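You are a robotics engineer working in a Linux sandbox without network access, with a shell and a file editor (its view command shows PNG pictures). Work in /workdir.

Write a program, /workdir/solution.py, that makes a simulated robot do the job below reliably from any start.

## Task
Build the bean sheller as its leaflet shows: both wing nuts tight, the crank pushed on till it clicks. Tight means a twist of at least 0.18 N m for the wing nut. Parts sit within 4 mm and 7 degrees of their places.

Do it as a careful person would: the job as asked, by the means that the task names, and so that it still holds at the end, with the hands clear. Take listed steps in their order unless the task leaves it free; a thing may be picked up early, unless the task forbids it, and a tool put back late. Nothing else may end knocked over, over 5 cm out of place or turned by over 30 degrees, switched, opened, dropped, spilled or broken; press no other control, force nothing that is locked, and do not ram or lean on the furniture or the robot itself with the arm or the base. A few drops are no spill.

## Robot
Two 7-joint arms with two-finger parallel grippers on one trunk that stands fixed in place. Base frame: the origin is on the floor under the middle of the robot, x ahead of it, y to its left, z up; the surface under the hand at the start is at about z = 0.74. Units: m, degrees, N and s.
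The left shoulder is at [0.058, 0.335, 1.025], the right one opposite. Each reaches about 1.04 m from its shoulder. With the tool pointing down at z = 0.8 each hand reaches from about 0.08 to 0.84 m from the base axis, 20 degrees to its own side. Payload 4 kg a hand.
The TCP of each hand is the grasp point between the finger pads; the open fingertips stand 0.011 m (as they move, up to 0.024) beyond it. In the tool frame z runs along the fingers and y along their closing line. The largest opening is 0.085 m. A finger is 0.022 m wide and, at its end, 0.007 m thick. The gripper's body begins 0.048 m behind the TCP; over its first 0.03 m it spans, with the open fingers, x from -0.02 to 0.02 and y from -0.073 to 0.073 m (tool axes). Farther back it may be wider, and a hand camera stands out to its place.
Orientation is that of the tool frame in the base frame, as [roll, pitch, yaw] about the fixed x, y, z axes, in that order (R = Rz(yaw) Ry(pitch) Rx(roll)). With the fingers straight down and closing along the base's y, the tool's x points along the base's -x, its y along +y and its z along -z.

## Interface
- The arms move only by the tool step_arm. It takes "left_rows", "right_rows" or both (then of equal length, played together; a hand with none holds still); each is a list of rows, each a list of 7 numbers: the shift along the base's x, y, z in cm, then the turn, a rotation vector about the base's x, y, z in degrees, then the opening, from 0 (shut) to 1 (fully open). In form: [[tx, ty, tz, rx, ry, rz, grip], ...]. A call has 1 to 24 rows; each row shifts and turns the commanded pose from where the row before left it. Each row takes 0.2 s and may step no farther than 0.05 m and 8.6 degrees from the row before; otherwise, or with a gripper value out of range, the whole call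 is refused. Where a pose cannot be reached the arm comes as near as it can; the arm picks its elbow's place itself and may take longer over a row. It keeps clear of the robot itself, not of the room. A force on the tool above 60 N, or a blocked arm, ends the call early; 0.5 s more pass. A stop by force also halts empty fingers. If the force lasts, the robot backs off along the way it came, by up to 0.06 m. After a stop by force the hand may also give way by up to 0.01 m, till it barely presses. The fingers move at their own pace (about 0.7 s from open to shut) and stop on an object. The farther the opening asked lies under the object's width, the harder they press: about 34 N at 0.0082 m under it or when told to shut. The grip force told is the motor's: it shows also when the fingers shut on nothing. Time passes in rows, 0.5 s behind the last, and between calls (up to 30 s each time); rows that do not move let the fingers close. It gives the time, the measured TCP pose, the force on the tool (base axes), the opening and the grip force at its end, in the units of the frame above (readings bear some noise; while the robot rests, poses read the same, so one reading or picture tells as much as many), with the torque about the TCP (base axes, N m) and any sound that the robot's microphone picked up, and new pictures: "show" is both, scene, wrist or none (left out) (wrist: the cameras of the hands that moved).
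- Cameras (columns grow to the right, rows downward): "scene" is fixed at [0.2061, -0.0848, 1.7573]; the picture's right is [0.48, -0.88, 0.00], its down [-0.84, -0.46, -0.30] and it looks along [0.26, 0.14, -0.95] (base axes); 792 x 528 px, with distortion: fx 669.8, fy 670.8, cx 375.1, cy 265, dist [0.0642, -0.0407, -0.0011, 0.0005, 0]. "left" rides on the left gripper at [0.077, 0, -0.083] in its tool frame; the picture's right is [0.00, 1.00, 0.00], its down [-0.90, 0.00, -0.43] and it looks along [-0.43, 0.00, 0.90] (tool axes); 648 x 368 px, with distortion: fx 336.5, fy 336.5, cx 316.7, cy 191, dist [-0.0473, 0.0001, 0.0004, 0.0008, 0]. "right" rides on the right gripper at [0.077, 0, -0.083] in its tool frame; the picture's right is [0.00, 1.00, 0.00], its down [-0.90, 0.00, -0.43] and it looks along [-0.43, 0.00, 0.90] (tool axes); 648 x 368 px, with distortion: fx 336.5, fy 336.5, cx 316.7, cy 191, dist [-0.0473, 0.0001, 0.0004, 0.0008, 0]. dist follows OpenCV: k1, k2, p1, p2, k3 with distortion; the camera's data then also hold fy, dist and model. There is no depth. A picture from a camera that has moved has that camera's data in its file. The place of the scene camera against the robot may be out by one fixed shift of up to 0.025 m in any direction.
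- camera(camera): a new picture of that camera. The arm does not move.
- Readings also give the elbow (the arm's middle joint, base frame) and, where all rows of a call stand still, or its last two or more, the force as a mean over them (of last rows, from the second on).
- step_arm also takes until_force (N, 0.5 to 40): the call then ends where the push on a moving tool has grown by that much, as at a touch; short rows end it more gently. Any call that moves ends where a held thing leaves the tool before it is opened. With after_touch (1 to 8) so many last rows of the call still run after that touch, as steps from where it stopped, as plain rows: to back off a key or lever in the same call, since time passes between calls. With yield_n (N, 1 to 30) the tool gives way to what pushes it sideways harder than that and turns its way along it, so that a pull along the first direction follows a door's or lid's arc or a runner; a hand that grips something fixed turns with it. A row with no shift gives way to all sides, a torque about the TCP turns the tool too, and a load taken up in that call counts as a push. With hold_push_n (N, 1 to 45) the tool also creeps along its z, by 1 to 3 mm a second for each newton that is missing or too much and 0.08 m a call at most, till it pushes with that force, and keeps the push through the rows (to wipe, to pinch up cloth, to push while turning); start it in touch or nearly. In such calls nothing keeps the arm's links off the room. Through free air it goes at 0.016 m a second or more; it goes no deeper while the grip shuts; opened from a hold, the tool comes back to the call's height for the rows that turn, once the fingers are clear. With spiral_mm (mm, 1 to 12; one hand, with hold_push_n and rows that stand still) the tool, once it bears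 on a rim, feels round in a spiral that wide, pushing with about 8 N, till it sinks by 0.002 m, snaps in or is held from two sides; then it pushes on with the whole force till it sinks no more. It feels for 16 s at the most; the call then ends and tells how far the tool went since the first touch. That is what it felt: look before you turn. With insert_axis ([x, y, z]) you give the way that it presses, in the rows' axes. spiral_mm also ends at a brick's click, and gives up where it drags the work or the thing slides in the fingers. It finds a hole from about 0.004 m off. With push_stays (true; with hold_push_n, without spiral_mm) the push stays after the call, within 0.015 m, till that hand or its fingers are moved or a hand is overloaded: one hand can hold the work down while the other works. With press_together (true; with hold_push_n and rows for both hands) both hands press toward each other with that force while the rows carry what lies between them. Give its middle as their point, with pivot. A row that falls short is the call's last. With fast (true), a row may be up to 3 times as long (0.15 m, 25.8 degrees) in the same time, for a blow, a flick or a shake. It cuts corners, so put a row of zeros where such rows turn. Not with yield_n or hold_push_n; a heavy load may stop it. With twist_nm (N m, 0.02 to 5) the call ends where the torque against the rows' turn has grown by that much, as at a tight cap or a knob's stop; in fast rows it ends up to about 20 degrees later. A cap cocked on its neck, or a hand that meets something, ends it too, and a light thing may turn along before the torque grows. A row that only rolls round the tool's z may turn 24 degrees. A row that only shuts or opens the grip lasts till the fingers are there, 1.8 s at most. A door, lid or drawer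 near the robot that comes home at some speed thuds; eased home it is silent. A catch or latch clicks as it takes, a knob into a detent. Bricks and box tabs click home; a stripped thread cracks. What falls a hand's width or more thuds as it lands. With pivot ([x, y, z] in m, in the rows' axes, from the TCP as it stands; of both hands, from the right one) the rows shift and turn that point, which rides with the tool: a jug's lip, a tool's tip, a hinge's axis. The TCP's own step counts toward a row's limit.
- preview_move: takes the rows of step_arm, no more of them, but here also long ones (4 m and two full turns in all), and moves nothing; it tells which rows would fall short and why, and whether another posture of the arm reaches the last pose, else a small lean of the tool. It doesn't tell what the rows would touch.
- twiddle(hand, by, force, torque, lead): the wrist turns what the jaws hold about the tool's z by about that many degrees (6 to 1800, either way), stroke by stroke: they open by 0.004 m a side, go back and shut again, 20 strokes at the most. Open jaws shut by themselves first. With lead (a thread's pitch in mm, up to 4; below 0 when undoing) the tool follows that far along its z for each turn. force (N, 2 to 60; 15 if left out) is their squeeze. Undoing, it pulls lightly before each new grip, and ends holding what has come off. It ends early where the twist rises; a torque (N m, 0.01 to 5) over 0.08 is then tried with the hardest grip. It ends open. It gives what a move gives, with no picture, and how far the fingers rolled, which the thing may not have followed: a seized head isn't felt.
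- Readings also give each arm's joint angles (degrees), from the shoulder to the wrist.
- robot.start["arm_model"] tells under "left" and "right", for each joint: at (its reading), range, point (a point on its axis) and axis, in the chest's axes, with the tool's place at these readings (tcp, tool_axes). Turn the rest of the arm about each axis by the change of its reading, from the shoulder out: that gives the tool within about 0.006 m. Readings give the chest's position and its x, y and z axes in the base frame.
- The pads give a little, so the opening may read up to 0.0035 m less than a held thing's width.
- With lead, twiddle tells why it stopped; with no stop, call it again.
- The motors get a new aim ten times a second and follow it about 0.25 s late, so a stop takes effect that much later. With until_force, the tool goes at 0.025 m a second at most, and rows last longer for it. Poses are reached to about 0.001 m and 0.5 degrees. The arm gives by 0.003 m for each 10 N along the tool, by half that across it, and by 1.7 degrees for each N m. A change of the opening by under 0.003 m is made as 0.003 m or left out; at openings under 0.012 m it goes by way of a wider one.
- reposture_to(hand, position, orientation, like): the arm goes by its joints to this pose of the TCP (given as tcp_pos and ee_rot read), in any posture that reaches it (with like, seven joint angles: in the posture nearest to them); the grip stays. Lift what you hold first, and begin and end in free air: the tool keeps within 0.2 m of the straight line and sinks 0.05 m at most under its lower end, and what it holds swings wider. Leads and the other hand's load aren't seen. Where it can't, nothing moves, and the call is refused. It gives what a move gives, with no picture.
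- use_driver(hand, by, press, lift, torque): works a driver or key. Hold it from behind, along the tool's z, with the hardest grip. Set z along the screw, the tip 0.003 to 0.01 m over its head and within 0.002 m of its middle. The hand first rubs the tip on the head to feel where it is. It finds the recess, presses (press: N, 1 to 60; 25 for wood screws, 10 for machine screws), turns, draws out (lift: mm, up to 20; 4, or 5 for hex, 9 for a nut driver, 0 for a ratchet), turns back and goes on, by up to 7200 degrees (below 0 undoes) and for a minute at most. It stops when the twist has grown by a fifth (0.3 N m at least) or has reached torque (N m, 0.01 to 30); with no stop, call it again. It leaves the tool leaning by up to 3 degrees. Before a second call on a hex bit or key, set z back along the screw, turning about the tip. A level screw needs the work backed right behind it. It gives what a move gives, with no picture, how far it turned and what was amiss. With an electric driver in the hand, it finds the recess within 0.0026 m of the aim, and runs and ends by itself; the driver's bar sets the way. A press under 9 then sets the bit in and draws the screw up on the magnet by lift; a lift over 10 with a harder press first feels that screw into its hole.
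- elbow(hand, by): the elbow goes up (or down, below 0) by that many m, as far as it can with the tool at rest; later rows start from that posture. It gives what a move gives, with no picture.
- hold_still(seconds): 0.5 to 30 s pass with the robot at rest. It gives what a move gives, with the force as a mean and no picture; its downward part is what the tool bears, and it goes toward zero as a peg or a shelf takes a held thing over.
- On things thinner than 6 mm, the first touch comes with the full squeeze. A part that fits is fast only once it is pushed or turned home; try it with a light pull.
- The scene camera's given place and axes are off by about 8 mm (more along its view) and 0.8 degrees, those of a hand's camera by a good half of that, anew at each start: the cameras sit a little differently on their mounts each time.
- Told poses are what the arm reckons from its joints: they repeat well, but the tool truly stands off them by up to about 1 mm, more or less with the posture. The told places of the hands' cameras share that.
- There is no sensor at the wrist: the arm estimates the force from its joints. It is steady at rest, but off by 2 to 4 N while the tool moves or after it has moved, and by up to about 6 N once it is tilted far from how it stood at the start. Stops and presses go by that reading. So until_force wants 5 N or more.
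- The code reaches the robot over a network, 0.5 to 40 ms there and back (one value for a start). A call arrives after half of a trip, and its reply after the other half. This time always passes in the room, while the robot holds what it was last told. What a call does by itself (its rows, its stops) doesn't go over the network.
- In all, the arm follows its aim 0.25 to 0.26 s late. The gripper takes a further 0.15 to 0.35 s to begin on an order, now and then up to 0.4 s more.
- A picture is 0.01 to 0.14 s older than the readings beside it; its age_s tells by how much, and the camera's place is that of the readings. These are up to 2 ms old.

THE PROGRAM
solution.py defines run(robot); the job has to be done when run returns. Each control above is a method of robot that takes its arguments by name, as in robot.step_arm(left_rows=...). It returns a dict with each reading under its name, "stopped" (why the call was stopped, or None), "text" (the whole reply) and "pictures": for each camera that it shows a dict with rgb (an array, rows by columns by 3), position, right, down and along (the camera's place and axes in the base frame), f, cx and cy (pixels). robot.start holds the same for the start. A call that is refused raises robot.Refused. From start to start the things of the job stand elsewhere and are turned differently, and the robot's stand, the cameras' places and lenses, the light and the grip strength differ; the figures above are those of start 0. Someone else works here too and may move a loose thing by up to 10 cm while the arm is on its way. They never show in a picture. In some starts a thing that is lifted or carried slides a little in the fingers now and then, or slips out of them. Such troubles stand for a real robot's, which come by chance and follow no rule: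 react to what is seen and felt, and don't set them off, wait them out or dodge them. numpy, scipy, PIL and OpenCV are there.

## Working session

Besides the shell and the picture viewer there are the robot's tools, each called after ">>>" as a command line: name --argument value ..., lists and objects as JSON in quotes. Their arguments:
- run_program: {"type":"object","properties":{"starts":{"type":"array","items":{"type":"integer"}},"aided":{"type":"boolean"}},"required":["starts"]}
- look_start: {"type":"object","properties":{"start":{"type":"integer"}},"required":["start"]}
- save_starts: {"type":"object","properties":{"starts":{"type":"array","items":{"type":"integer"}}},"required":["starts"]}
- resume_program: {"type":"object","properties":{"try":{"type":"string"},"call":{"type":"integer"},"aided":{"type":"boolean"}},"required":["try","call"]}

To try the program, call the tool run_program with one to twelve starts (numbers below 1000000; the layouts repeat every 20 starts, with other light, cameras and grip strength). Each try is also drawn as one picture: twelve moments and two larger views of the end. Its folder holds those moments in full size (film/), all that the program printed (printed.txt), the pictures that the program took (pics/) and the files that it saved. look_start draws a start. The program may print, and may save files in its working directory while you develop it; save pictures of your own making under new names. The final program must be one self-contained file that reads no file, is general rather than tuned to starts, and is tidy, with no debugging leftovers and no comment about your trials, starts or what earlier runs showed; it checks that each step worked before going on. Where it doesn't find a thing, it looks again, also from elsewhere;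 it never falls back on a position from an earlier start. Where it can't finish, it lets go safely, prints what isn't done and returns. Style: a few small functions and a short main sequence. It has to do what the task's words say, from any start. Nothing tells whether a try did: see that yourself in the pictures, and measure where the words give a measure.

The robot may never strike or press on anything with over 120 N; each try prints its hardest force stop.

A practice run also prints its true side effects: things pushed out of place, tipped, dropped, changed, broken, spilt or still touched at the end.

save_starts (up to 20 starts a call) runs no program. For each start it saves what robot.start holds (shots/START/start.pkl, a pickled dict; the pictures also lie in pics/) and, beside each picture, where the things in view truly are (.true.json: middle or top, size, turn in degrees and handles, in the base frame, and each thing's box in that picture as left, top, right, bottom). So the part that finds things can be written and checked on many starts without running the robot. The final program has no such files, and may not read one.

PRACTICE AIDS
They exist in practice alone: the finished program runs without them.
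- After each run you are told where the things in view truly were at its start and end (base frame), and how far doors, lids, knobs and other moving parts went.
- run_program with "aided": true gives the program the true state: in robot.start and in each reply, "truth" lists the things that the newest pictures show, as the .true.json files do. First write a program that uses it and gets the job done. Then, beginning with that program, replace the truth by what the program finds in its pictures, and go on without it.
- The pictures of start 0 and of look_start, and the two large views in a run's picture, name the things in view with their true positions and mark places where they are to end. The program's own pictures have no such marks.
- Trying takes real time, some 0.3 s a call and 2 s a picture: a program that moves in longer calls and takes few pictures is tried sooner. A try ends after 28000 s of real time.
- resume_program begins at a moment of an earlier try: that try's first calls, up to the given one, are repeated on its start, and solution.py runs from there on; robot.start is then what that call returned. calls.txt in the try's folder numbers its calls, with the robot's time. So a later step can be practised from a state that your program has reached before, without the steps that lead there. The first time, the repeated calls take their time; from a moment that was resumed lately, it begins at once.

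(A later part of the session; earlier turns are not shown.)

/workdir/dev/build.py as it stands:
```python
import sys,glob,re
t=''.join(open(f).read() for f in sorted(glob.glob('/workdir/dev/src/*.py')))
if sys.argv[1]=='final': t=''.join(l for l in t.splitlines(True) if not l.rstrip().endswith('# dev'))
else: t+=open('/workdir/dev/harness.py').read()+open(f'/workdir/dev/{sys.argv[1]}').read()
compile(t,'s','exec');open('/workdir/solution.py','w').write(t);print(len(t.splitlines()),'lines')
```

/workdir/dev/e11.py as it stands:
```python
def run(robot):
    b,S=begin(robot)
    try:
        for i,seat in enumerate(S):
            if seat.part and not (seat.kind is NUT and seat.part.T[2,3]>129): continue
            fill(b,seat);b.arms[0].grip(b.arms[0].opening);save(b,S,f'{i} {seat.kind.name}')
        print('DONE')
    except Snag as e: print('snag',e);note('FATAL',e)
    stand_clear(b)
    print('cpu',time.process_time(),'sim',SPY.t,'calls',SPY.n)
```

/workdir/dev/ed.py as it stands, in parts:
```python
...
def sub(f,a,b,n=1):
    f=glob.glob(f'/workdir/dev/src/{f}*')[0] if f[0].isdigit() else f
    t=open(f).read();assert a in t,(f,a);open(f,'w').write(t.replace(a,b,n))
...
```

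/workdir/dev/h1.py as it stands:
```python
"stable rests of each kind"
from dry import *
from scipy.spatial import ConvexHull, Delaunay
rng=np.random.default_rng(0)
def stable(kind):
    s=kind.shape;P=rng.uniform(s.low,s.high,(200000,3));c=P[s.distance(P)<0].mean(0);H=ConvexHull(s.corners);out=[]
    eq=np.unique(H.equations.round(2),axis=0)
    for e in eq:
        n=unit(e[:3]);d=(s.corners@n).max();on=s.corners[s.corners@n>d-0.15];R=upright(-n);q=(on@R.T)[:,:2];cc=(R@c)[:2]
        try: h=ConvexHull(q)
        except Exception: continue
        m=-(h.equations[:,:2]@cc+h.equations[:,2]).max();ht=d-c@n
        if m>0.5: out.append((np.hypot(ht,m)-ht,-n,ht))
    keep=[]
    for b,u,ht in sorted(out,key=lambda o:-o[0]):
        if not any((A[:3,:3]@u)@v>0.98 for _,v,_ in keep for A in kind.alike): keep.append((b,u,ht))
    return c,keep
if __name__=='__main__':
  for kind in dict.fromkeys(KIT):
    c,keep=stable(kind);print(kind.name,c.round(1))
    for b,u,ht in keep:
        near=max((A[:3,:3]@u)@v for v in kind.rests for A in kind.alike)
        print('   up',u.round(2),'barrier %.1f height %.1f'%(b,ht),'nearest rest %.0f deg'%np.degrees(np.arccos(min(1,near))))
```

```bash
cd /workdir/dev; cat src/20_models.py; cat src/60_bench.py
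```

```text
# ---------------------------------------------------------------- the bench, the hand and the parts
# The bench's frame has its origin on top of the sheller's base, midway between the side frames.

BOTH = (-1, 1)
FIRST_GUESS = (530, 0, 766)
TABLE, MAT = -26, -14
MAT_X, MAT_Y = (-214, 123), (-403, 432.5)
STUDS = [(20, 62), (-20, -62)]
STUD_TOP, THREAD_TOP, PLATE_TOP = 139.5, 132.5, 126


def rounded(u0, u1, v0, v1, radius):
    corners = [(u1 - radius, v1 - radius), (u0 + radius, v1 - radius), (u0 + radius, v0 + radius), (u1 - radius, v0 + radius)]
    return [(u + radius * np.cos(a), v + radius * np.sin(a))
            for k, (u, v) in enumerate(corners) for a in np.radians(90 * k + np.arange(11.25, 90, 22.5))]


BASE = Shape([Prism(rounded(-74.3, 101, MAT, 0, 2), 1, -82.7, 122.9), Prism(rounded(-83.9, 124.1, MAT, 0, 2), 0, -73.1, 99.8),
              *(rod(2.7, 2, 0, STUD_TOP, at) for at in STUDS), *(rod(2.5, 2, 0, 12.7, (-x, y)) for x, y in STUDS),
              *fence(22.7, 11, 3.8, 0, 11.7, (0, 103.8)), *fence(28, 46, 3.8, 0, 5.6, (66, 0)),
              *fence(7.7, 7.7, 3.9, 0, 17.7, (-51.9, 0))], spacing=2.5)
BOARD = Shape([box(-254, 530, -700, 700, TABLE - 40, TABLE), box(*MAT_X, *MAT_Y, TABLE, MAT)], spacing=4)
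STANDS = Shape([*(box(x + s * 4.7, x + s * 10.3, y - 4, y + 4, MAT, 8) for x in (-25, -95) for y in (233, 357) for s in BOTH),
                *(box(-200, -140, y - 4, y + 4, MAT, -6) for y in (255, 335)),
                *(box(x - 3, x + 3, y - 3, y + 3, MAT, -2) for x in (50, 90) for y in (190, 250)),
                *fence(22.7, 10.7, 4, MAT, -5, (70, 317)), *fence(7.6, 7.6, 4, MAT, 3, (70, 395))])
ROOM = Shape([box(-900, 600, -900, -700, -700, 1200), box(-900, 130, -700, -630, 390, 430),
              box(530, 700, -900, 900, -700, 1200), box(460, 530, -500, 900, 390, 430)], spacing=40)
SHEET = Shape([Prism([(0, 0), (1, 0), (140.5, 262), (139.5, 262)], 1, -210, 210), box(1, 185, -210, 210, 0, 1)], spacing=6)
EASEL = Shape([Prism([(0, 0), (9, 0), (148, 263), (139, 263)], 1, -210, 210), box(0, 185, -210, 210, -8, 1)], spacing=4)
PRINT = Shape(SHEET.pieces[:1])
HALO = Shape([box(-120, 120, -120, 120, -150, 0)], spacing=40)
SHELLER = Shape([box(-32, 32, -100, 116, 0, 146), box(-85, 101, -85, 125, MAT, 70)])
UNSEEN = Shape([box(-250, 260, -480, 480, TABLE, STUD_TOP)], spacing=100)

DOWN = np.diag([-1.0, 1, -1])
WIDEST = 85
CAMERA = pose((77, 0, -83), turn(Y, -25.52) @ np.array([Y, -X, Z]).T)
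HAND = Shape([Prism([(-25, -48), (25, -48), (43, -80), (43, -102), (-43, -102), (-43, -80)], 0, -20, 20), rod(39, 2, -215, -98),
              Prism([(87, -81), (98, -105), (75, -116), (63, -92)], 1, -13, 13), box(35, 70, -7, 7, -126, -102),
              box(-56, -31, -17, 17, -121, -82), box(35, 79, -47, 47, -170, -134)], spacing=2.5)


def tip_reach(opening):
    """How far the fingertips stand beyond the TCP."""
    return np.sqrt(57.15 ** 2 - (37.6 - (WIDEST - opening) / 2) ** 2) - 32.3


@cache
def pads(opening):
    tip = tip_reach(opening)
    outline = [(-10.85, tip - 37.2), (10.85, tip - 37.2), (10.85, tip - 3), (7.85, tip), (-7.85, tip), (-10.85, tip - 3)]
    return Shape([Prism(outline, 1, *sorted((s * opening / 2, s * (opening / 2 + 6.7)))) for s in BOTH], spacing=1)


OPEN_PADS = [Shape([pad], [(*(np.array([10.85, s * 43.95, z]) for z in (-26, 8)), X, X, False)], 1) for pad, s in zip(pads(WIDEST).pieces, BOTH)]


@cache
def fingers(opening):
    tip, y = tip_reach(opening), opening / 2
    links = [(y + 1, tip - 38), (y + 14, tip - 38), (y + 33, tip - 45), (63 + y / 4, -68), (63 + y / 4, -92), (7, -82)]
    return Shape([*pads(opening).pieces, *(box(-7.5, 7.5, s * (y + 7), s * (y + 13.5), tip - 40, tip - 6) for s in BOTH),
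                  *(Prism([(s * u, v) for u, v in links], 0, -18, 18) for s in BOTH)], spacing=1.2)


def bearing(height, groove_below, groove_above, *more):
    return Shape([box(-4.5, 4.5, -12, 12, groove_below, height - groove_above), *more,
                  *(box(s * 4.5, s * 10.1, -12, 12, 0, height) for s in BOTH),
                  *(box(s * 10.1, s * 13.9, t * 8.8, t * 12, 0, height) for s in BOTH for t in BOTH)], spacing=1.2)


def roller(shaft_end):
    return Shape([rod(15, 1, -32, 32), rod(4, 1, shaft_end, 102), rod(16.2, 1, 92, 100),
                  *(rod(6.8, 1, s * 45.5, s * 49) for s in BOTH)], spacing=2)


def bores(radius, height, centres):
    return [edge for at in centres for edge in hole(radius, 2, 0, -1, at) + hole(radius, 2, height, 1, at)]


def half_turns(*axes):
    turns = [pose()]
    for axis, centre in axes:
        turns += [pose(centre) @ pose(R=turn(axis, 180)) @ pose(-np.array(centre)) @ T for T in turns]
    return turns


class Kind:
    """A sort of part.

    tint, tinted: its colour and the pieces that have it.   rests: which way may be up when it lies loose.
    grips: (point, closing axis, width, cost).   flips, round_about: the turns that leave it as it is.
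    perch: how high above the mat its stand holds it.   fall: how far above its seat it may be let go.
    squashed: its shape between the fingers, if it is soft.
    """

    def __init__(self, name, shape, tint, rests, grips, flips=(pose(),), round_about=None, tinted=slice(None), perch=0, fall=0,
                 squashed=None):
        self.held = squashed or shape
        self.name, self.shape, self.tint, self.rests, self.grips = name, shape, tint, unit(np.array(rests, float)), grips
        self.flips, self.round_about, self.patch, self.perch, self.fall = flips, round_about, Shape(shape.pieces[tinted]), perch, fall
        rolls = [pose()] if round_about is None else [pose(R=turn(round_about, a)) for a in range(0, 360, 30)]
        self.alike = [flip @ roll for flip in flips for roll in rolls]

    def period(self, up):
        """The least turn about this direction that leaves the part as it is."""
        return 360 / sum(T[:3, :3] @ up @ up > 0.99 for T in self.alike)


HALF_TURN = half_turns((Z, (0, 0, 0)))
FRAME = Kind("side frame",
             Shape([*(box(s * 11, s * 30, -8, 8, *z) for z in ((117, 118), (0, 117)) for s in BOTH), box(-11, 11, -8, 8, 0, 40)],
                   bores(3.6, 118, [(-20, 0), (20, 0)]), 2), "steel", [Z],
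             [((0, 0, 100), X, 60, 0), ((0, 0, 60), X, 60, 2), ((0, 4, 75), X, 60, 3), ((20, 0, 90), Y, 16, 6), ((15, 0, 25), Y, 16, 6)],
             HALF_TURN, tinted=slice(2))
BRASS = Kind("brass bearing", bearing(16, 0, 4), "yellow", [Z, -Z, X, Y],
             [((0, 0, 10), Y, 24, 0), ((0, 0, 8), X, 28, 6), ((0, 0, 8), Z, 16, 6), ((0, 0, 16), Y, 24, 9), ((0, 0, 16), X, 28, 10),
              ((0, 0, 2), Y, 24, 6)], HALF_TURN, fall=36)
WHITE = Kind("white bearing", bearing(31, 4, 4), "white", [Z, X, Y],
             [((0, 0, 27), Y, 24, 0), ((0, 0, 18), Y, 24, 1), ((0, 0, 15.5), X, 28, 6), ((0, 0, 15.5), Z, 31, 6)],
             half_turns((Z, (0, 0, 0)), (X, (0, 0, 15.5))), fall=24)
BLACK = Kind("black bearing", bearing(13, 4, 0, rod(2.7, 2, 13, 24)), "black", [Z, X, Y, X - Z, 1.2 * Y - Z],
             [((0, 0, 11), Y, 24, 0), ((0, 0, 7), X, 28, 6), *(((0, 0, 24), turn(Z, a) @ X, 5.4, 9) for a in range(0, 180, 45))],
             HALF_TURN, fall=15)
BUFFER = Kind("red buffer", Shape([rod(8.2, 2, 0, 16)], bores(3.5, 16, [(0, 0)]), 1.2), "red", [Z, X],
              [((0, 0, 16), X, 16, 0), ((0, 0, 8), X, 16, 1)], half_turns((X, (0, 0, 8))), Z, fall=6,
              squashed=Shape([Prism(circle(1) * (6.9, 7.9), 2, 0, 16)], bores(3.4, 16, [(0, 0)]), 1.2))
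ROLLER_GRIPS = [((0, y, 0), X, width, cost) for y, width, cost in ((6, 30, 0), (20, 30, 3), (-15, 30, 4), (63, 8, 5), (-63, 8, 7))]
BLACK_ROLLER, WHITE_ROLLER = (Kind(f"{tint} roller", roller(end), tint, [Z], ROLLER_GRIPS, round_about=Y, tinted=slice(1), perch=4)
                              for tint, end in (("black", -78), ("white", -100)))
PAN = Kind("pod pan", Shape([box(-23.6, 23.6, -41.6, 41.6, 0, 1), *(box(s * 25.8, s * 27, -41, 41, 2, 26) for s in BOTH),
                             *(box(-23, 23, s * 43.8, s * 45, 2, 26) for s in BOTH)], spacing=2), "steel", [Z],
           [((0, 0, 14), X, 54, 0), ((25.5, 0, 14), X, 3, 1), ((0, 43.5, 14), Y, 3, 3)], HALF_TURN)
CHUTE = Kind("feed chute", Shape([box(-25, 33.5, -28, 28, 53, 55.5), box(-25, -22.5, -25.5, 25.5, 55.5, 62),
                                  *(box(-25, 33.5, s * 25.5, s * 28, 55.5, 69) for s in BOTH), box(-7, 7, -7, 7, 0, 53)], spacing=2),
             "yellow", [Z, -Z, *(axis * s + 0.4 * Z for axis in (X, Y) for s in BOTH)],
             [((0, 0, 62), Y, 56, 0), ((-10, 0, 62), Y, 56, 1), *(((4.25, s * 24, 57), X, 58.5, 3) for s in BOTH),
              ((0, 0, 20), X, 14, 4), ((0, 0, 20), Y, 14, 4)], tinted=slice(4))
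PLATE = Kind("top plate", Shape([box(-28, 28, -74, 74, 0, 8)], bores(3.75, 8, STUDS), 2), "green", [Z], [((0, 0, 6), X, 56, 0)], HALF_TURN,
             perch=9)
WING = [(6, 1), (16.8, 7.2), (17.6, 19.2), (11, 19.2), (6, 9.2)]
NUT = Kind("wing nut", Shape([rod(7.4, 2, 0, 9.6), *(Prism(np.multiply(WING, (s, 1)), 1, -1.6, 1.6) for s in BOTH)], bores(3.4, 9.6, [(0, 0)]), 1),
           "steel", [Y, Y - 0.3 * X, Y + 0.3 * X, Y - 0.6 * Z, Z],
           [((0, 0, 15), X, 35.3, 0), ((0, 0, 9.4), Z, 19, 8)], HALF_TURN, fall=3)
GUARD = Kind("gear guard", Shape([box(-21.7, 21.7, -9.8, 9.8, 0, 12), box(-21.7, 21.7, 6.7, 9.8, 12, 110.8),
                                  box(-21.7, 21.7, -15.8, 6.7, 108.7, 110.8),
                                  *(box(s * 19.6, s * 21.7, -15.8, 6.7, 40.3, 108.7) for s in BOTH)], spacing=2),
             "red", [Z, X, -X, Y, -Y], [((0, -2, 98), X, 44, 0), *(((s * 14, -3, 103), Y, 26, 6) for s in BOTH)])
CRANK = Kind("crank", Shape([rod(9.7, 1, -21.8, 0), box(-54.5, 0, -21.6, -15.8, -6.3, 6.3), rod(9.9, 1, -58.5, -21.6, (-50, 0))],
                            hole(4.5, 1, 0, 1)), "green", [Z, -Z], [], tinted=slice(2))
KIT = [PLATE, GUARD, CHUTE, CRANK, WHITE_ROLLER, BLACK_ROLLER, PAN, FRAME, FRAME, BUFFER, BUFFER, BRASS, BRASS, BLACK, BLACK, WHITE, WHITE, NUT, NUT]
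LOOKS = {kind: [kind] for kind in KIT} | {FRAME: [FRAME, Kind("fallen frame", FRAME.shape, "steel", [Y, X], [], HALF_TURN)]}
LEAFLET = Kind("leaflet", SHEET, "steel", [Z], [])


# ---------------------------------------------------------------- keeping track of the bench

BASE_VIEWS = [((10, 10, 40), 290, -20, 20), ((10, 10, 40), 290, -75, -12), ((10, 10, 40), 290, 35, -12)]
SIDE_VIEWS = [((-110, 290, 0), 330, 0, 15), ((110, 300, 0), 330, 0, 5), ((-150, 60, 0), 330, -30, 10),
              ((0, 300, 0), 330, 50, -5), ((110, 280, 0), 300, -40, -5)]
SLEWS, SKIDS = [pose(R=turn(Z, a)) for a in (0, -2, 2, -4, 4)], grid(range(-70, 71, 2), range(-70, 71, 2), [0])


class Part:
    """A part and its pose; whether it has been seen from close by, or moved out of the way; the seat that it is in, if any."""

    def __init__(self, kind, T):
        self.kind, self.T, self.studied, self.moved, self.seat = kind, T, False, False, None

    @property
    def centre(self):
        return apply(self.T, self.kind.shape.centre)


def levelled(kind, T):
    """T, with a round part rolled about its axis till its X axis is level, or square to the mat if it stands upright."""
    if kind.round_about is None:
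        return T
    axis = T[:3, :3] @ kind.round_about
    level = unit(np.cross(axis, Z if abs(axis[2]) < 0.97 else Y))
    return pose(T[:3, 3], np.c_[level, np.cross(level, axis), axis] @ [X, np.cross(X, kind.round_about), kind.round_about])


class Bench:
    """What is known of the things on the table."""

    def __init__(self, robot):
        self.robot, self.reading = robot, robot.start
        self.arms = [Arm(self, "left"), Arm(self, "right")]
        self.leaflet, self.parts = pose((135, 20, TABLE)), []

    def loose(self, kind=None):
        held = [arm.load for arm in self.arms]
        return [part for part in self.parts if not part.seat and part not in held and kind in (None, part.kind)]

    def missing(self):
        return list((Counter(KIT) - Counter(part.kind for part in self.parts)).elements())

    def large(self):
        return [(ROOM, pose()), (BOARD, pose()), (EASEL, self.leaflet)]

    def tall(self):
        """What the arms' links have to keep off."""
        return [*self.large(), (SHELLER, pose()), *((part.kind.shape, part.T) for part in self.loose() if part.centre[2] > 0 and not part.kind.perch)]

    def things(self, but=None):
        skip = [but, *(arm.load for arm in self.arms)]
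        return [(part.kind.shape, part.T) for part in self.parts if part not in skip]

    def fixtures(self, but=None):
        """The base and the parts in their seats."""
        return [(BASE, pose()), *((part.kind.shape, part.T) for part in self.parts if part.seat and part is not but)]

    def solids(self, but=None):
        return [(BASE, pose()), *self.things(but), *self.large(), (STANDS, pose())]

    def halos(self):
        """The room that loose parts may take up if someone has moved them."""
        tops = [(part.centre[:2], apply(part.T, part.kind.shape.corners)[:, 2].max()) for part in self.loose()]
        return [(HALO, pose((*at, top))) for at, top in tops] + [(UNSEEN, pose())] * bool(self.missing())

    def views(self, arm, spots):
        """The views of these spots on the arm's side that it can get."""
        views = []
        for (x, y, z), distance, yaw, lean in spots:
            with suppress(Snag):
                views.append(arm.look_at(np.array([x, y * arm.side, z]), distance, yaw * arm.side, lean))
        return views

    def find_base(self):
        """Moves both arms' idea of the bench roughly onto the largest green patch."""
        for spot in ((0, 0, 0), (-60, 120, 0), (-60, -120, 0)):
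            view = self.arms[0].look_at(np.array(spot), 400, 0, 10)
            r, g, b = cv2.split(view.rgb.astype(float))
            green = cv2.morphologyEx(np.uint8((g > 1.25 * r) & (g > b)), cv2.MORPH_OPEN, np.ones((3, 3)))
            count, labels, stats, _ = cv2.connectedComponentsWithStats(green)
            if count > 1:
                points = view.on_level(np.argwhere(labels == 1 + stats[1:, 4].argmax())[:, ::-1], 0)
                low, high = np.percentile(points, (1, 99), axis=0)
                if np.all(high[:2] - low[:2] > 130):
                    for arm in self.arms:
                        arm.chain.frame = shifted(arm.chain.frame, (BASE.centre - (low + high) / 2) * (1, 1, 0))
                    return
        raise Snag("the sheller's base is not in sight")

    def align(self, arm):
        """Ties the arm and its camera exactly to the base; gives the views that it took."""
        for spots in (BASE_VIEWS, [(point, distance - 40, yaw + 15, lean) for point, distance, yaw, lean in BASE_VIEWS]):
            arm.mount[:] = CAMERA
            if len(views := self.views(arm, spots)) > 1:
                T, share = calibrate(pose(), views)
                note("align", arm.name, T[:3, 3], share)  # dev
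                if share > 0.3:
                    arm.chain.frame = inv(T) @ arm.chain.frame
                    for view in views:
                        view.tool = inv(T) @ view.tool
                    return views
        raise Snag(f"the {arm.name} camera cannot make out the base")

    def survey(self):
        """Finds the base, the leaflet and the parts."""
        for arm in self.arms:
            arm.grip(WIDEST)
        self.find_base()
        views = [view for arm in self.arms for view in self.align(arm) + self.views(arm, SIDE_VIEWS)]
        leaflet, share = find_leaflet(views)
        note("leaflet", leaflet[:3, 3], share)  # dev
        self.leaflet = leaflet if share > 0.3 else self.leaflet
        self.search(views, False)

    def search(self, views, anyhow):
        """Looks for the missing parts in the views: on bare wood first, then also on the base and the leaflet's foot."""
        for masked in ([(SHEET, self.leaflet), (BASE, pose())], [(PRINT, self.leaflet)]):
            for kind in self.missing():
                sightings = [Search(look, views, masked + self.things()).find(anyhow) for look in LOOKS[kind]]
                if (best := max(sightings, key=lambda sighting: sighting.agreement)).agreement > SEEN:
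                    self.parts.append(Part(kind, levelled(kind, best.T)))
                    note("found", kind.name, show(self.parts[-1].T), best.agreement, wrong(self.parts[-1], best.T))  # dev

    def check(self, part, T, views):
        """The sighting of the part close to T."""
        search = Search(part.kind, views, self.things(part))
        chosen = search.best_views(apply(T, part.kind.patch.centre))
        return search.settle(T, chosen, FLAT) if chosen else NOTHING

    def study(self, part):
        """Makes sure, from close by, how the part lies; tells whether it is still there."""
        (x, y, z), size = part.centre, part.kind.shape.radius
        spots = [((x, abs(y), z), 150 + 1.5 * size, yaw, -10) for yaw in (-50, 40)]
        if views := self.views(self.arms[int(y < 0)], spots):
            best = max((Search(look, views, self.things(part)).confirm(part.T) for look in LOOKS[part.kind]), key=lambda s: s.agreement)
            note("studied", part.kind.name, best.score, best.agreement, best.T is not None and show(best.T @ inv(part.T))[3:], wrong(part, best.T))  # dev
            if best.agreement < SEEN:
                return False
            part.T = levelled(part.kind, best.T)
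        part.studied = True
        return True

    def candidates(self, kind):
        """The loose parts of this kind, seen from close by; only one that has come to lie on the base, if there is such."""
        for _ in range(4):
            gone = [part for part in self.loose(kind) if not part.studied and not self.study(part)]
            if not gone and (parts := self.loose(kind)):
                return [part for part in parts if BASE.distance(np.r_[part.centre[:2], -1][None])[0] < 0] or parts
            self.parts = [part for part in self.parts if part not in gone]
            self.look_around(gone[0].centre if gone else np.zeros(3))
        raise Snag(f"the {kind.name} cannot be found")

    def start_afresh(self, kind):
        """Allows again the moves that have been tried, and has the loose parts of this kind studied anew."""
        for arm in self.arms:
            arm.snags = []
        for part in self.loose(kind):
            part.studied = part.moved = False

    def review(self, views):
        """Forgets the loose parts that the views no longer show in their places, and looks for all that are missing."""
        for part in self.loose():
            showing = [view for view in views if view.shows(part.kind.shape, part.T, self.things(part))]
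            if showing and self.check(part, part.T, showing).agreement < SEEN:
                note("gone", part.kind.name)  # dev
                self.parts.remove(part)
        self.search(views, True)

    def follow_base(self, views):
        """Keeps the bench's frame on the base, in case that has been pushed."""
        T, seen = locate(BASE, SLEWS, SKIDS, views, self.things(), spread((10, 10, 0.3), (0.05, 0.05, 3)), doubt=0.002)
        note("base", show(T), seen)  # dev
        if seen > 0.2 and np.linalg.norm(apply(T, BASE.corners) - BASE.corners, axis=1).max() > 2.5:
            self.leaflet = inv(T) @ self.leaflet
            for part in self.loose():
                part.T = inv(T) @ part.T
            for arm in self.arms:
                arm.chain.frame = inv(T) @ arm.chain.frame

    def look_around(self, point):
        """Brings the base and the loose parts near the point up to date, and all others if some are still missing then."""
        near = self.arms[int(point[1] < 0)]
        for arm in self.arms:
            arm.grip(WIDEST)
        if views := self.views(near, BASE_VIEWS[:2]):
            self.follow_base(views)
        x, y = np.clip(point[0], -170, 150), abs(point[1])
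        rounds = [[(near, [((x, y, 0), 300, yaw, lean) for yaw, lean in ((0, 10), (-50, -5), (50, -5))])],
                  [(arm, BASE_VIEWS + SIDE_VIEWS) for arm in (near, near.other)]]
        for looks in rounds:
            self.review([view for arm, spots in looks for view in self.views(arm, spots)])
            if not self.missing():
                return
```

```bash
cd /workdir/dev; cat src/10_geom.py | sed -n 1,200p; cat n5.py
```

```text
"""Builds the bean sheller. Lengths are in mm, angles in degrees, poses are 4 x 4 matrices in the bench's frame."""
import itertools
import re
from collections import Counter, namedtuple
from contextlib import suppress
from functools import cache, cached_property

import cv2
import numpy as np
from scipy.spatial.transform import Rotation

X, Y, Z = np.eye(3)


# ---------------------------------------------------------------- poses and solids

def unit(v):
    return v / np.maximum(np.linalg.norm(v, axis=-1, keepdims=True), 1e-12)


def turn(axis, degrees):
    return cv2.Rodrigues(unit(np.asarray(axis, float)) * np.radians(degrees))[0]


def rotvec(R):
    return Rotation.from_matrix(R).as_rotvec()


def pose(p=(0, 0, 0), R=np.eye(3)):
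    T = np.eye(4)
    T[:3, :3], T[:3, 3] = R, p
    return T


def inv(T):
    return pose(-T[:3, :3].T @ T[:3, 3], T[:3, :3].T)


def apply(T, points):
    return np.asarray(points, float) @ T[:3, :3].T + T[:3, 3]


def shifted(T, by):
    return pose(T[:3, 3] + by, T[:3, :3])


def backed(T, by):
    """The tool pose T drawn back along its fingers."""
    return shifted(T, -by * T[:3, 2])


def twisted(T, twist):
    """T shifted by twist[:3] and turned about its own origin by the rotation vector twist[3:]."""
    return pose(T[:3, 3] + twist[:3], cv2.Rodrigues(np.asarray(twist[3:], float))[0] @ T[:3, :3])


def offset(A, B):
    """The twist that takes pose A to pose B."""
    return np.r_[B[:3, 3] - A[:3, 3], rotvec(B[:3, :3] @ A[:3, :3].T)]


def apart(A, B):
    twist = offset(A, B)
    return np.linalg.norm(twist[:3]), np.degrees(np.linalg.norm(twist[3:]))


class Prism:
    """A convex outline drawn out along one of the axes 0, 1, 2; the outline uses the two other axes in their order."""

    def __init__(self, outline, axis, low, high):
        outline = np.array(outline, float)
        self.n = n = len(outline)
        self.corners = np.concatenate([np.insert(outline, axis, level, axis=1) for level in (low, high)])
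        along = np.eye(3)[axis]
        sides = unit(np.cross(np.roll(self.corners[:n], -1, 0) - self.corners[:n], along))
        sides *= np.sign(np.sum(sides * (self.corners[:n] - self.corners.mean(0)), 1))[:, None]
        self.normals = np.r_[sides, [-along, along]]
        self.levels = (self.corners @ self.normals.T).max(0)

    def edges(self):
        """Each edge's ends, the normals of its two faces, and whether it only stands for a smooth surface."""
        n, c, m = self.n, self.corners, self.normals
        for i in range(n):
            j = (i + 1) % n
            yield c[i], c[j], m[i], m[n], False
            yield c[n + i], c[n + j], m[i], m[n + 1], False
            yield c[i], c[n + i], m[i - 1 if i else n - 1], m[i], m[i - 1 if i else n - 1] @ m[i] > 0.9


def box(x0, x1, y0, y1, z0, z1):
    (x0, x1), (y0, y1), (z0, z1) = sorted((x0, x1)), sorted((y0, y1)), sorted((z0, z1))
    return Prism([(x0, y0), (x1, y0), (x1, y1), (x0, y1)], 2, z0, z1)


def circle(radius, centre=(0, 0), n=20):
    angles = np.arange(n) * 2 * np.pi / n
    return np.c_[np.cos(angles), np.sin(angles)] * radius * 1.006 + centre


def rod(radius, axis, low, high, centre=(0, 0)):
    return Prism(circle(radius, centre), axis, min(low, high), max(low, high))


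def fence(x, y, wall, z0, z1, at=(0, 0)):
    """Four walls round an opening of half sizes x and y."""
    u, v = at
    return [piece for s in (-1, 1) for piece in (box(u + s * x, u + s * (x + wall), v - y - wall, v + y + wall, z0, z1),
                                                  box(u - x, u + x, v + s * y, v + s * (y + wall), z0, z1))]


def hole(radius, axis, level, facing, centre=(0, 0)):
    """The rim of a bore in a face, as edges that are only drawn."""
    rim = np.insert(circle(radius, centre), axis, level, axis=1)
    return [(a, b, np.eye(3)[axis] * facing, np.eye(3)[axis] * facing, False) for a, b in zip(rim, np.roll(rim, -1, 0))]


class Shape:
    """A union of prisms, with points sampled along its true edges."""

    def __init__(self, pieces, marks=(), spacing=1.5):
        self.pieces, self.marks, self.spacing = pieces, marks, spacing
        self.normals = np.concatenate([p.normals for p in pieces]).astype(np.float32)
        self.levels = np.concatenate([p.levels for p in pieces]).astype(np.float32)
        self.first = np.cumsum([0] + [len(p.levels) for p in pieces[:-1]])
        self.corners = np.concatenate([p.corners for p in pieces])
        self.starts = np.cumsum([len(p.corners) for p in pieces[:-1]], dtype=int)
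        self.low, self.high = self.corners.min(0), self.corners.max(0)
        self.centre, self.half = (self.low + self.high) / 2, (self.high - self.low) / 2
        self.radius = np.linalg.norm(self.corners - self.centre, axis=1).max()

    def distance(self, points):
        """A lower bound of each point's distance from the surface; below 0 inside."""
        heights = self.normals @ points.T.astype(np.float32) - self.levels[:, None]
        return np.min([h.max(0) for h in np.split(heights, self.first[1:])], axis=0)

    def hides(self, points, eye):
        """Which points this shape hides from the eye."""
        points = points.astype(np.float32)
        slack = (self.levels - np.float32(0.12))[:, None] - self.normals @ points.T
        rate = self.normals @ (eye.astype(np.float32) - points).T
        t = slack / np.where(np.abs(rate) < 1e-6, np.float32(1e-6), rate)
        enter, leave = np.where(rate <= -1e-6, t, 0), np.where(rate <= -1e-6, 1, t)
        pieces = zip(np.split(enter, self.first[1:]), np.split(leave, self.first[1:]))
        return np.any([a.max(0) < b.min(0) for a, b in pieces], axis=0)

    def _sampled(self, edges):
        rows = []
        for a, b, m1, m2, smooth in edges:
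            count = max(1, round(np.linalg.norm(b - a) / self.spacing))
            rows += [np.r_[a + (b - a) * (i + 0.5) / count, unit(b - a), m1, m2, smooth] for i in range(count)]
        return np.array(rows).reshape(-1, 13)

    @cached_property
    def lines(self):
        """Rows of point, tangent, both face normals and a smoothness flag; seams and buried edges are left out."""
        rows = self._sampled(edge for piece in self.pieces for edge in piece.edges())
        u = rows[:, 6:9]
        v = np.cross(rows[:, 3:6], u)
        angles = np.radians(np.arange(22.5, 360, 45))
        inside = sum(self.distance(rows[:, :3] + 0.2 * (u * np.cos(a) + v * np.sin(a))) < 0 for a in angles)
        keep = np.where(rows[:, 12] > 0, inside <= 5, (inside != 4) & (inside < 8))
        return np.r_[rows[keep], self._sampled(self.marks)]

    @cached_property
    def probes(self):
        """Points along all edges, close enough together to notice a collision."""
        ends = [(a, b) for piece in self.pieces for a, b, *_ in piece.edges()]
        return np.concatenate([np.linspace(a, b, 1 + int(np.linalg.norm(b - a) / (2.5 * self.spacing)), endpoint=False)
                               for a, b in ends] + [self.corners])

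    def nearest(self, points, limit):
        """The least distance of the points from the shape, up to the limit."""
        points = points[np.all((points > self.low - limit) & (points < self.high + limit), axis=1)]
        return min(limit, self.distance(points).min()) if len(points) else limit


def bounds(solids):
    """The middles and the half sizes of upright boxes round a list of (shape, pose)."""
    poses, centres, halves = map(np.array, zip(*[(T, shape.centre, shape.half) for shape, T in solids]))
    return np.einsum("nij,nj->ni", poses[:, :3, :3], centres) + poses[:, :3, 3], np.einsum("nij,nj->ni", np.abs(poses[:, :3, :3]), halves)


def clearance(movers, solids, limit):
    """The least gap between two lists of (shape, pose), up to the limit."""
    (p, a), (q, b) = bounds(movers), bounds(solids)
    for i, j in np.argwhere(np.all(np.abs(p[:, None] - q) < a[:, None] + b + limit, axis=2)):
        (mover, Ta), (solid, Tb) = movers[i], solids[j]
        if limit > 0:
            T = inv(Tb) @ Ta
            limit = solid.nearest(apply(T, mover.probes), limit)
        if limit > 0:
            limit = mover.nearest(apply(inv(T), solid.probes), limit)
    return limit
from dry import *
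def mk(i):
    run=RUNS[i];n=int(run.split('start')[1])%20
    R=Fake(n);b=Bench(R);b.reading=R.r
    cal=pickle.load(open('cal.pkl','rb'))
    for a in b.arms: a.chain.frame=inv(cal[run,a.name][0])
    b.leaflet=pickle.load(open('leaf.pkl','rb'))[run];K={k.name:k for k in KIT}
    b.parts=[Part(K[f[0]],levelled(K[f[0]],f[1])) for f in pickle.load(open(f'found_{run[-7:]}.pkl','rb'))]
    for a in b.arms: a.park()
    return b,R
def upto(b,k):
    S=seats()
    for s in S[:k]:
        p=b.loose(s.kind)[0];p.T,p.seat,s.part=s.T,s,p
    return S
if __name__=='__main__':
  for i,run in enumerate(RUNS):
    b,R=mk(i);upto(b,15)
    for p in b.loose(NUT):
        ax=p.T[:3,2];near=min((clearance([(NUT.shape,p.T)],[(q.kind.shape,q.T)],60),q.kind.name) for q in b.parts if q is not p)
        print(run[-2:],p.centre.round(0),'origin',(-b.arms[1].chain.frame[:2,3]).round(),'axis yaw %4.0f el %3.0f'%(np.degrees(np.arctan2(ax[1],ax[0])),np.degrees(np.arcsin(ax[2]))),'wing el %3.0f'%np.degrees(np.arcsin(p.T[2,0])),'floor %.1f'%apply(p.T,NUT.shape.corners)[:,2].min(),'rim',mat_depth(p.centre).round(),'stand %.0f'%clearance([(NUT.shape,p.T)],[(STANDS,pose()),(BASE,pose())],60),'%.0f'%near[0],near[1])
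```

```bash
cd /workdir/dev; cat ed.py; sed -n 1,30p dry.py; cp -r src src_c13a; python3 - <<'E'
from ed import *
sub('20','[((0, 0, 15), X, 35.3, 0), ((0, 0, 9.4), Z, 19, 8)]','[((0, 0, 15), X, 35.3, 0), ((0, 0, 8), X, 34.8, 6), ((0, 0, 9.4), Z, 19, 8)]')
E
python3 build.py e11.py; cat > k9b.py <<'E'
from k9 import *
if __name__=='__main__':
    from multiprocessing import Pool
    cv2.setNumThreads(1)
    with Pool(2) as p:
        for t in p.imap(case,[('wing nut',(0,0,-1),5000+s) for s in range(int(sys.argv[1]))]): print(t,flush=True)
E
time python3 k9b.py 6; python3 build.py final
```

```text
import glob
def sub(f,a,b,n=1):
    f=glob.glob(f'/workdir/dev/src/{f}*')[0] if f[0].isdigit() else f
    t=open(f).read();assert a in t,(f,a);open(f,'w').write(t.replace(a,b,n))
def cut(f,a,b,new):
    'replace from a up to (not including) b'
    f=glob.glob(f'/workdir/dev/src/{f}*')[0] if f[0].isdigit() else f
    t=open(f).read();i=t.index(a);j=t.index(b,i+1) if b else len(t);open(f,'w').write(t[:i]+new+t[j:])
from tools import *
import sys
src('10','20','30','35','40','50','60','70',g=globals())
def note(*a): pass
def show(T): return np.r_[T[:3,3],np.degrees(rotvec(T[:3,:3]))].round(1)
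class Fake:
    class Refused(Exception): pass
    def __init__(s,n):
        s.start=pickle.load(open(f'/workdir/shots/{n}/start.pkl','rb'));s.r=dict(s.start);s.c={};s.q={};s.t=0
        for a in ('left','right'):
            s.c[a]=Chain(s.start['arm_model'][a],s.start['chest position']);s.c[a].frame=pose();s.q[a]=np.array(s.start[a+'_joint angles']);s.up(a)
    def up(s,a):
        T=s.c[a].forward(s.q[a])[0];s.r=dict(s.r)
        s.r.update({a+'_tcp_pos':T[:3,3]/1000,a+'_ee_rot':Rotation.from_matrix(T[:3,:3]).as_euler('xyz',degrees=True),a+'_joint angles':s.q[a],'stopped':None,'text':''});return s.r
    def step_arm(s,**k):
        a='left' if 'left_rows' in k else 'right';rows=np.array(k[a+'_rows']);T=s.c[a].forward(s.q[a])[0]
        for r in rows:
            T=twisted(T,np.r_[r[:3]*10,np.radians(r[3:6])]);s.q[a]=s.c[a].follow(s.q[a],T,1)
            if s.c[a].slack(s.q[a])<0: print('   LIMIT',a,s.q[a])
        s.t+=0.2*len(rows)+.5
        s.r[a+'_gripper_width']=max(rows[-1,6]*0.085,getattr(s,'w',0)/1000);return s.up(a)
    def reposture_to(s,hand,position,like,orientation):
        q=s.c[hand].follow(np.array(like),pose(np.array(position)*1000,Rotation.from_euler('xyz',orientation,degrees=True).as_matrix()))
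        s.m=np.maximum(getattr(s,'m',0),np.abs(q));s.k=getattr(s,'k',0)+1;s.t+=np.abs(q-s.q[hand]).max()/20+.5;s.q[hand]=q;return s.up(hand)
ONLY=[x for x in os.environ.get("ONLY","").split(",") if x]
RUNS=sorted(glob.glob('/workdir/runs/00[789]_*'))
def one(i):
    run=RUNS[i];n=int(run.split('start')[1])%20;out=[];t00=time.time()
    R=Fake(n);b=Bench(R);b.reading=R.r
    cal=pickle.load(open('cal.pkl','rb'))
2129 lines
ok   wing nut [ 0  0 -1] #5000 at [-121. -227.   -4.] yaw -104: ROUGH wing nut 2 up [ 0.  0. -1.] | r c33 w34.8 30>60 [0. 1. 0.] 13s | r c11 w35.3 45>45 [0. 0. 1.] 6s | l c2 w35.3 0>0 SEAT 1s
ok   wing nut [ 0  0 -1] #5001 at [  13. -269.   -4.] yaw -150: ROUGH wing nut 1 up [ 0.  0. -1.] | r c34 w34.8 30>60 [0. 1. 0.] 13s | r c11 w35.3 45>45 [0. 0. 1.] 6s | l c2 w35.3 0>0 SEAT 1s
ok   wing nut [ 0  0 -1] #5002 at [ -30. -449.  -16.] yaw 60: ROUGH wing nut 1 up [ 0.  0. -1.] | l c34 w34.8 30>60 [0. 1. 0.] 12s | l c12 w35.3 45>45 [0. 0. 1.] 3s | l c2 w35.3 0>0 SEAT 1s
ok   wing nut [ 0  0 -1] #5003 at [-222. -346.  -16.] yaw 104: ROUGH wing nut 7 up [ 0.  0. -1.] | r c34 w34.8 30>60 [0. 1. 0.] 13s | r c12 w35.3 45>45 [0. 0. 1.] 4s | r c2 w35.3 0>0 SEAT 1s
ok   wing nut [ 0  0 -1] #5004 at [-140. -375.   -4.] yaw -131: ROUGH wing nut 1 up [ 0.  0. -1.] | l c33 w34.8 30>60 [0. 1. 0.] 14s | l c12 w35.3 45>45 [0. 0. 1.] 6s | l c3 w35.3 0>0 SEAT 1s
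ok   wing nut [ 0  0 -1] #5005 at [-162. -180.   -4.] yaw -154: ROUGH wing nut 2 up [ 0.  0. -1.] | l c33 w34.8 30>60 [0. 1. 0.] 14s | l c12 w35.3 45>45 [0. 0. 1.] 4s | l c2 w35.3 0>0 SEAT 1s
2030 lines
real	1m36.677s
user	3m9.390s
sys	0m0.650s
```

```bash
cd /workdir/dev; python3 - <<'E'
from ed import *
sub('20','((0, 0, 8), X, 34.8, 6)','((0, 0, 11), X, 34.8, 4)')
E
time python3 k9b.py 4; python3 - <<'E'
from ed import *
sub('20','((0, 0, 11), X, 34.8, 4)','((0, 0, 9.5), X, 34.8, 4)')
E
time python3 k9b.py 4
```

```text
FAIL wing nut [ 0  0 -1] #5000 at [-121. -227.   -4.] yaw -104: ROUGH wing nut 2 up [ 0.  0. -1.] | NOWAY
FAIL wing nut [ 0  0 -1] #5001 at [  13. -269.   -4.] yaw -150: ROUGH wing nut 1 up [ 0.  0. -1.] | NOWAY
FAIL wing nut [ 0  0 -1] #5002 at [ -30. -449.  -16.] yaw 60: ROUGH wing nut 1 up [ 0.  0. -1.] | ROUGH wing nut 4 up [0. 1. 0.] | NOWAY
FAIL wing nut [ 0  0 -1] #5003 at [-222. -346.  -16.] yaw 104: ROUGH wing nut 7 up [ 0.  0. -1.] | NOWAY
FAIL wing nut [ 0  0 -1] #5000 at [-121. -227.   -4.] yaw -104: ROUGH wing nut 2 up [ 0.  0. -1.] | NOWAY
FAIL wing nut [ 0  0 -1] #5001 at [  13. -269.   -4.] yaw -150: ROUGH wing nut 1 up [ 0.  0. -1.] | NOWAY
FAIL wing nut [ 0  0 -1] #5002 at [ -30. -449.  -16.] yaw 60: ROUGH wing nut 1 up [ 0.  0. -1.] | ROUGH wing nut 4 up [0. 1. 0.] | NOWAY
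FAIL wing nut [ 0  0 -1] #5003 at [-222. -346.  -16.] yaw 104: ROUGH wing nut 7 up [ 0.  0. -1.] | NOWAY
real	0m51.235s
user	1m34.746s
sys	0m0.346s

real	0m52.721s
user	1m36.145s
sys	0m0.277s
```

```bash
cd /workdir/dev; python3 - <<'E'
from ed import *
sub('20','((0, 0, 9.5), X, 34.8, 4)','((0, 0, 8), X, 34.6, 2.5)')
E
time timeout 560 python3 k9.py 4 nut
```

```text
ok   wing nut [0. 1. 0.] #0 at [ -58. -337.   -7.] yaw 6: r c14 w35.3 45>45 [0. 0. 1.] 6s | l c2 w35.3 0>0 SEAT 2s
ok   wing nut [0. 1. 0.] #1 at [-107. -128.   -7.] yaw -62: l c14 w35.3 45>45 [0. 0. 1.] 4s | l c2 w35.3 0>0 SEAT 2s
ok   wing nut [0. 1. 0.] #2 at [-195. -102.   -7.] yaw 33: r c11 w35.3 45>45 [0. 0. 1.] 5s | l c2 w35.3 0>0 SEAT 2s
ok   wing nut [0. 1. 0.] #3 at [-203. -104.   -7.] yaw -150: r c18 w35.3 45>45 [0. 0. 1.] 3s | l c2 w35.3 0>0 SEAT 2s
ok   wing nut [-0.3  1.   0. ] #1000 at [-110. -111.   -7.] yaw 90: r c17 w35.3 0>0 [-0.3  1.  -0. ] 18s | r c11 w35.3 45>45 [0. 0. 1.] 3s | l c2 w35.3 0>0 SEAT 1s
ok   wing nut [-0.3  1.   0. ] #1001 at [ -83. -222.   -7.] yaw -34: r c29 w19 17>0 [ 0. -1.  0.] 20s | r c11 w35.3 45>45 [0. 0. 1.] 6s | l c2 w35.3 0>0 SEAT 2s
ok   wing nut [-0.3  1.   0. ] #1002 at [-132.  -79.   -7.] yaw 148: l c16 w35.3 0>0 [-0.3  1.  -0. ] 19s | r c12 w35.3 45>45 [0. 0. 1.] 4s | l c2 w35.3 0>0 SEAT 2s
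ok   wing nut [-0.3  1.   0. ] #1003 at [-135. -315.   -7.] yaw 139: r c12 w35.3 45>45 [0. 0. 1.] 5s | l c2 w35.3 0>0 SEAT 1s
ok   wing nut [0.3 1.  0. ] #2000 at [-103. -173.   -7.] yaw 166: r c17 w35.3 0>0 [ 0.3  1.  -0. ] 17s | l c12 w35.3 45>45 [0. 0. 1.] 5s | r c2 w35.3 0>0 SEAT 1s
ok   wing nut [0.3 1.  0. ] #2001 at [-179. -331.   -7.] yaw -30: r c15 w35.3 45>45 [0. 0. 1.] 8s | l c2 w35.3 0>0 SEAT 1s
ok   wing nut [0.3 1.  0. ] #2002 at [-102. -124.   -7.] yaw 38: r c12 w35.3 45>45 [0. 0. 1.] 4s | l c2 w35.3 0>0 SEAT 2s
ok   wing nut [0.3 1.  0. ] #2003 at [-89. -95.  -7.] yaw -17: l c18 w35.3 0>0 [ 0.3  1.  -0. ] 15s | r c12 w35.3 45>45 [0. 0. 1.] 3s | l c2 w35.3 0>0 SEAT 1s
ok   wing nut [ 0.   0.9 -0.5] #3000 at [-166. -127.   -8.] yaw 70: r c17 w35.3 30>1 [0. 1. 0.] 10s | r c11 w35.3 45>45 [0. 0. 1.] 4s | l c2 w35.3 0>0 SEAT 1s
ok   wing nut [ 0.   0.9 -0.5] #3001 at [   7. -144.   -8.] yaw -101: ROUGH wing nut 4 up [ 0.   0.9 -0.5] | r c18 w35.3 0>31 [0. 1. 0.] 7s | r c12 w35.3 45>45 [0. 0. 1.] 2s | l c2 w35.3 0>0 SEAT 1s
ok   wing nut [ 0.   0.9 -0.5] #3002 at [ -77. -100.   -8.] yaw 150: l c20 w35.3 0>31 [0. 1. 0.] 10s | r c12 w35.3 45>45 [0. 0. 1.] 3s | l c2 w35.3 0>0 SEAT 1s
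ok   wing nut [ 0.   0.9 -0.5] #3003 at [ -85. -106.   -8.] yaw -112: ROUGH wing nut 5 up [ 0.   0.9 -0.5] | l c18 w35.3 0>31 [0. 1. 0.] 7s | l c13 w35.3 45>45 [0. 0. 1.] 3s | l c2 w35.3 0>0 SEAT 1s
ok   wing nut [0. 0. 1.] #4000 at [  32. -312.   -4.] yaw -89: r c2 w35.3 0>0 SEAT 1s
ok   wing nut [0. 0. 1.] #4001 at [-130. -141.   -4.] yaw 20: r c4 w35.3 0>0 SEAT 1s
ok   wing nut [0. 0. 1.] #4002 at [  13. -263.   -4.] yaw 89: r c2 w35.3 0>0 SEAT 1s
ok   wing nut [0. 0. 1.] #4003 at [ -67. -258.   -4.] yaw -169: r c2 w35.3 0>0 SEAT 1s
ok   wing nut [-0. -0. -1.] #5000 at [-121. -227.   -4.] yaw -104: ROUGH wing nut 2 up [ 0.  0. -1.] | r c30 w34.6 30>60 [0. 1. 0.] 9s | r c11 w35.3 45>45 [0. 0. 1.] 6s | l c2 w35.3 0>0 SEAT 1s
ok   wing nut [-0. -0. -1.] #5001 at [  13. -269.   -4.] yaw -150: r c30 w34.6 30>60 [0. 1. 0.] 15s | r c11 w35.3 45>45 [0. 0. 1.] 5s | l c2 w35.3 0>0 SEAT 1s
ok   wing nut [-0. -0. -1.] #5002 at [ -30. -449.  -16.] yaw 60: ROUGH wing nut 1 up [ 0.  0. -1.] | l c31 w34.6 30>60 [0. 1. 0.] 8s | l c12 w35.3 45>45 [0. 0. 1.] 2s | l c2 w35.3 0>0 SEAT 1s
ok   wing nut [-0. -0. -1.] #5003 at [-222. -346.  -16.] yaw 104: ROUGH wing nut 7 up [ 0.  0. -1.] | r c30 w34.6 30>60 [0. 1. 0.] 8s | r c12 w35.3 45>45 [0. 0. 1.] 4s | r c2 w35.3 0>0 SEAT 1s
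ok   wing nut [ 1.   0.  -0.1] #6000 at [ -75. -119.    4.] yaw -173: r c12 w35.3 45>49 [0. 0. 1.] 4s | l c2 w35.3 0>0 SEAT 2s
ok   wing nut [ 1.   0.  -0.1] #6001 at [-101. -118.    4.] yaw -150: r c13 w35.3 45>49 [0. 0. 1.] 4s | r c2 w35.3 0>0 SEAT 1s
ok   wing nut [ 1.   0.  -0.1] #6002 at [ -84. -418.   -8.] yaw -56: r c29 w19 4>4 [-1.  -0.  -0.1] 8s | r c11 w35.3 45>49 [0. 0. 1.] 2s | l c2 w35.3 0>0 SEAT 1s
ok   wing nut [ 1.   0.  -0.1] #6003 at [ -26. -165.    4.] yaw 9: r c18 w35.3 0>0 [ 1.   0.  -0.1] 8s | r c12 w35.3 45>49 [0. 0. 1.] 3s | l c2 w35.3 0>0 SEAT 1s
real	3m7.338s
user	6m5.192s
sys	0m0.601s
```

```bash
cd /workdir/dev; python3 build.py final; python3 lint.py; cp ../solution.py final_v3.py; awk 'length>150' ../solution.py | wc -l; grep -n "dev\b\|note(\|open(" ../solution.py | head
```

```text
2030 lines
unused global run
0
```

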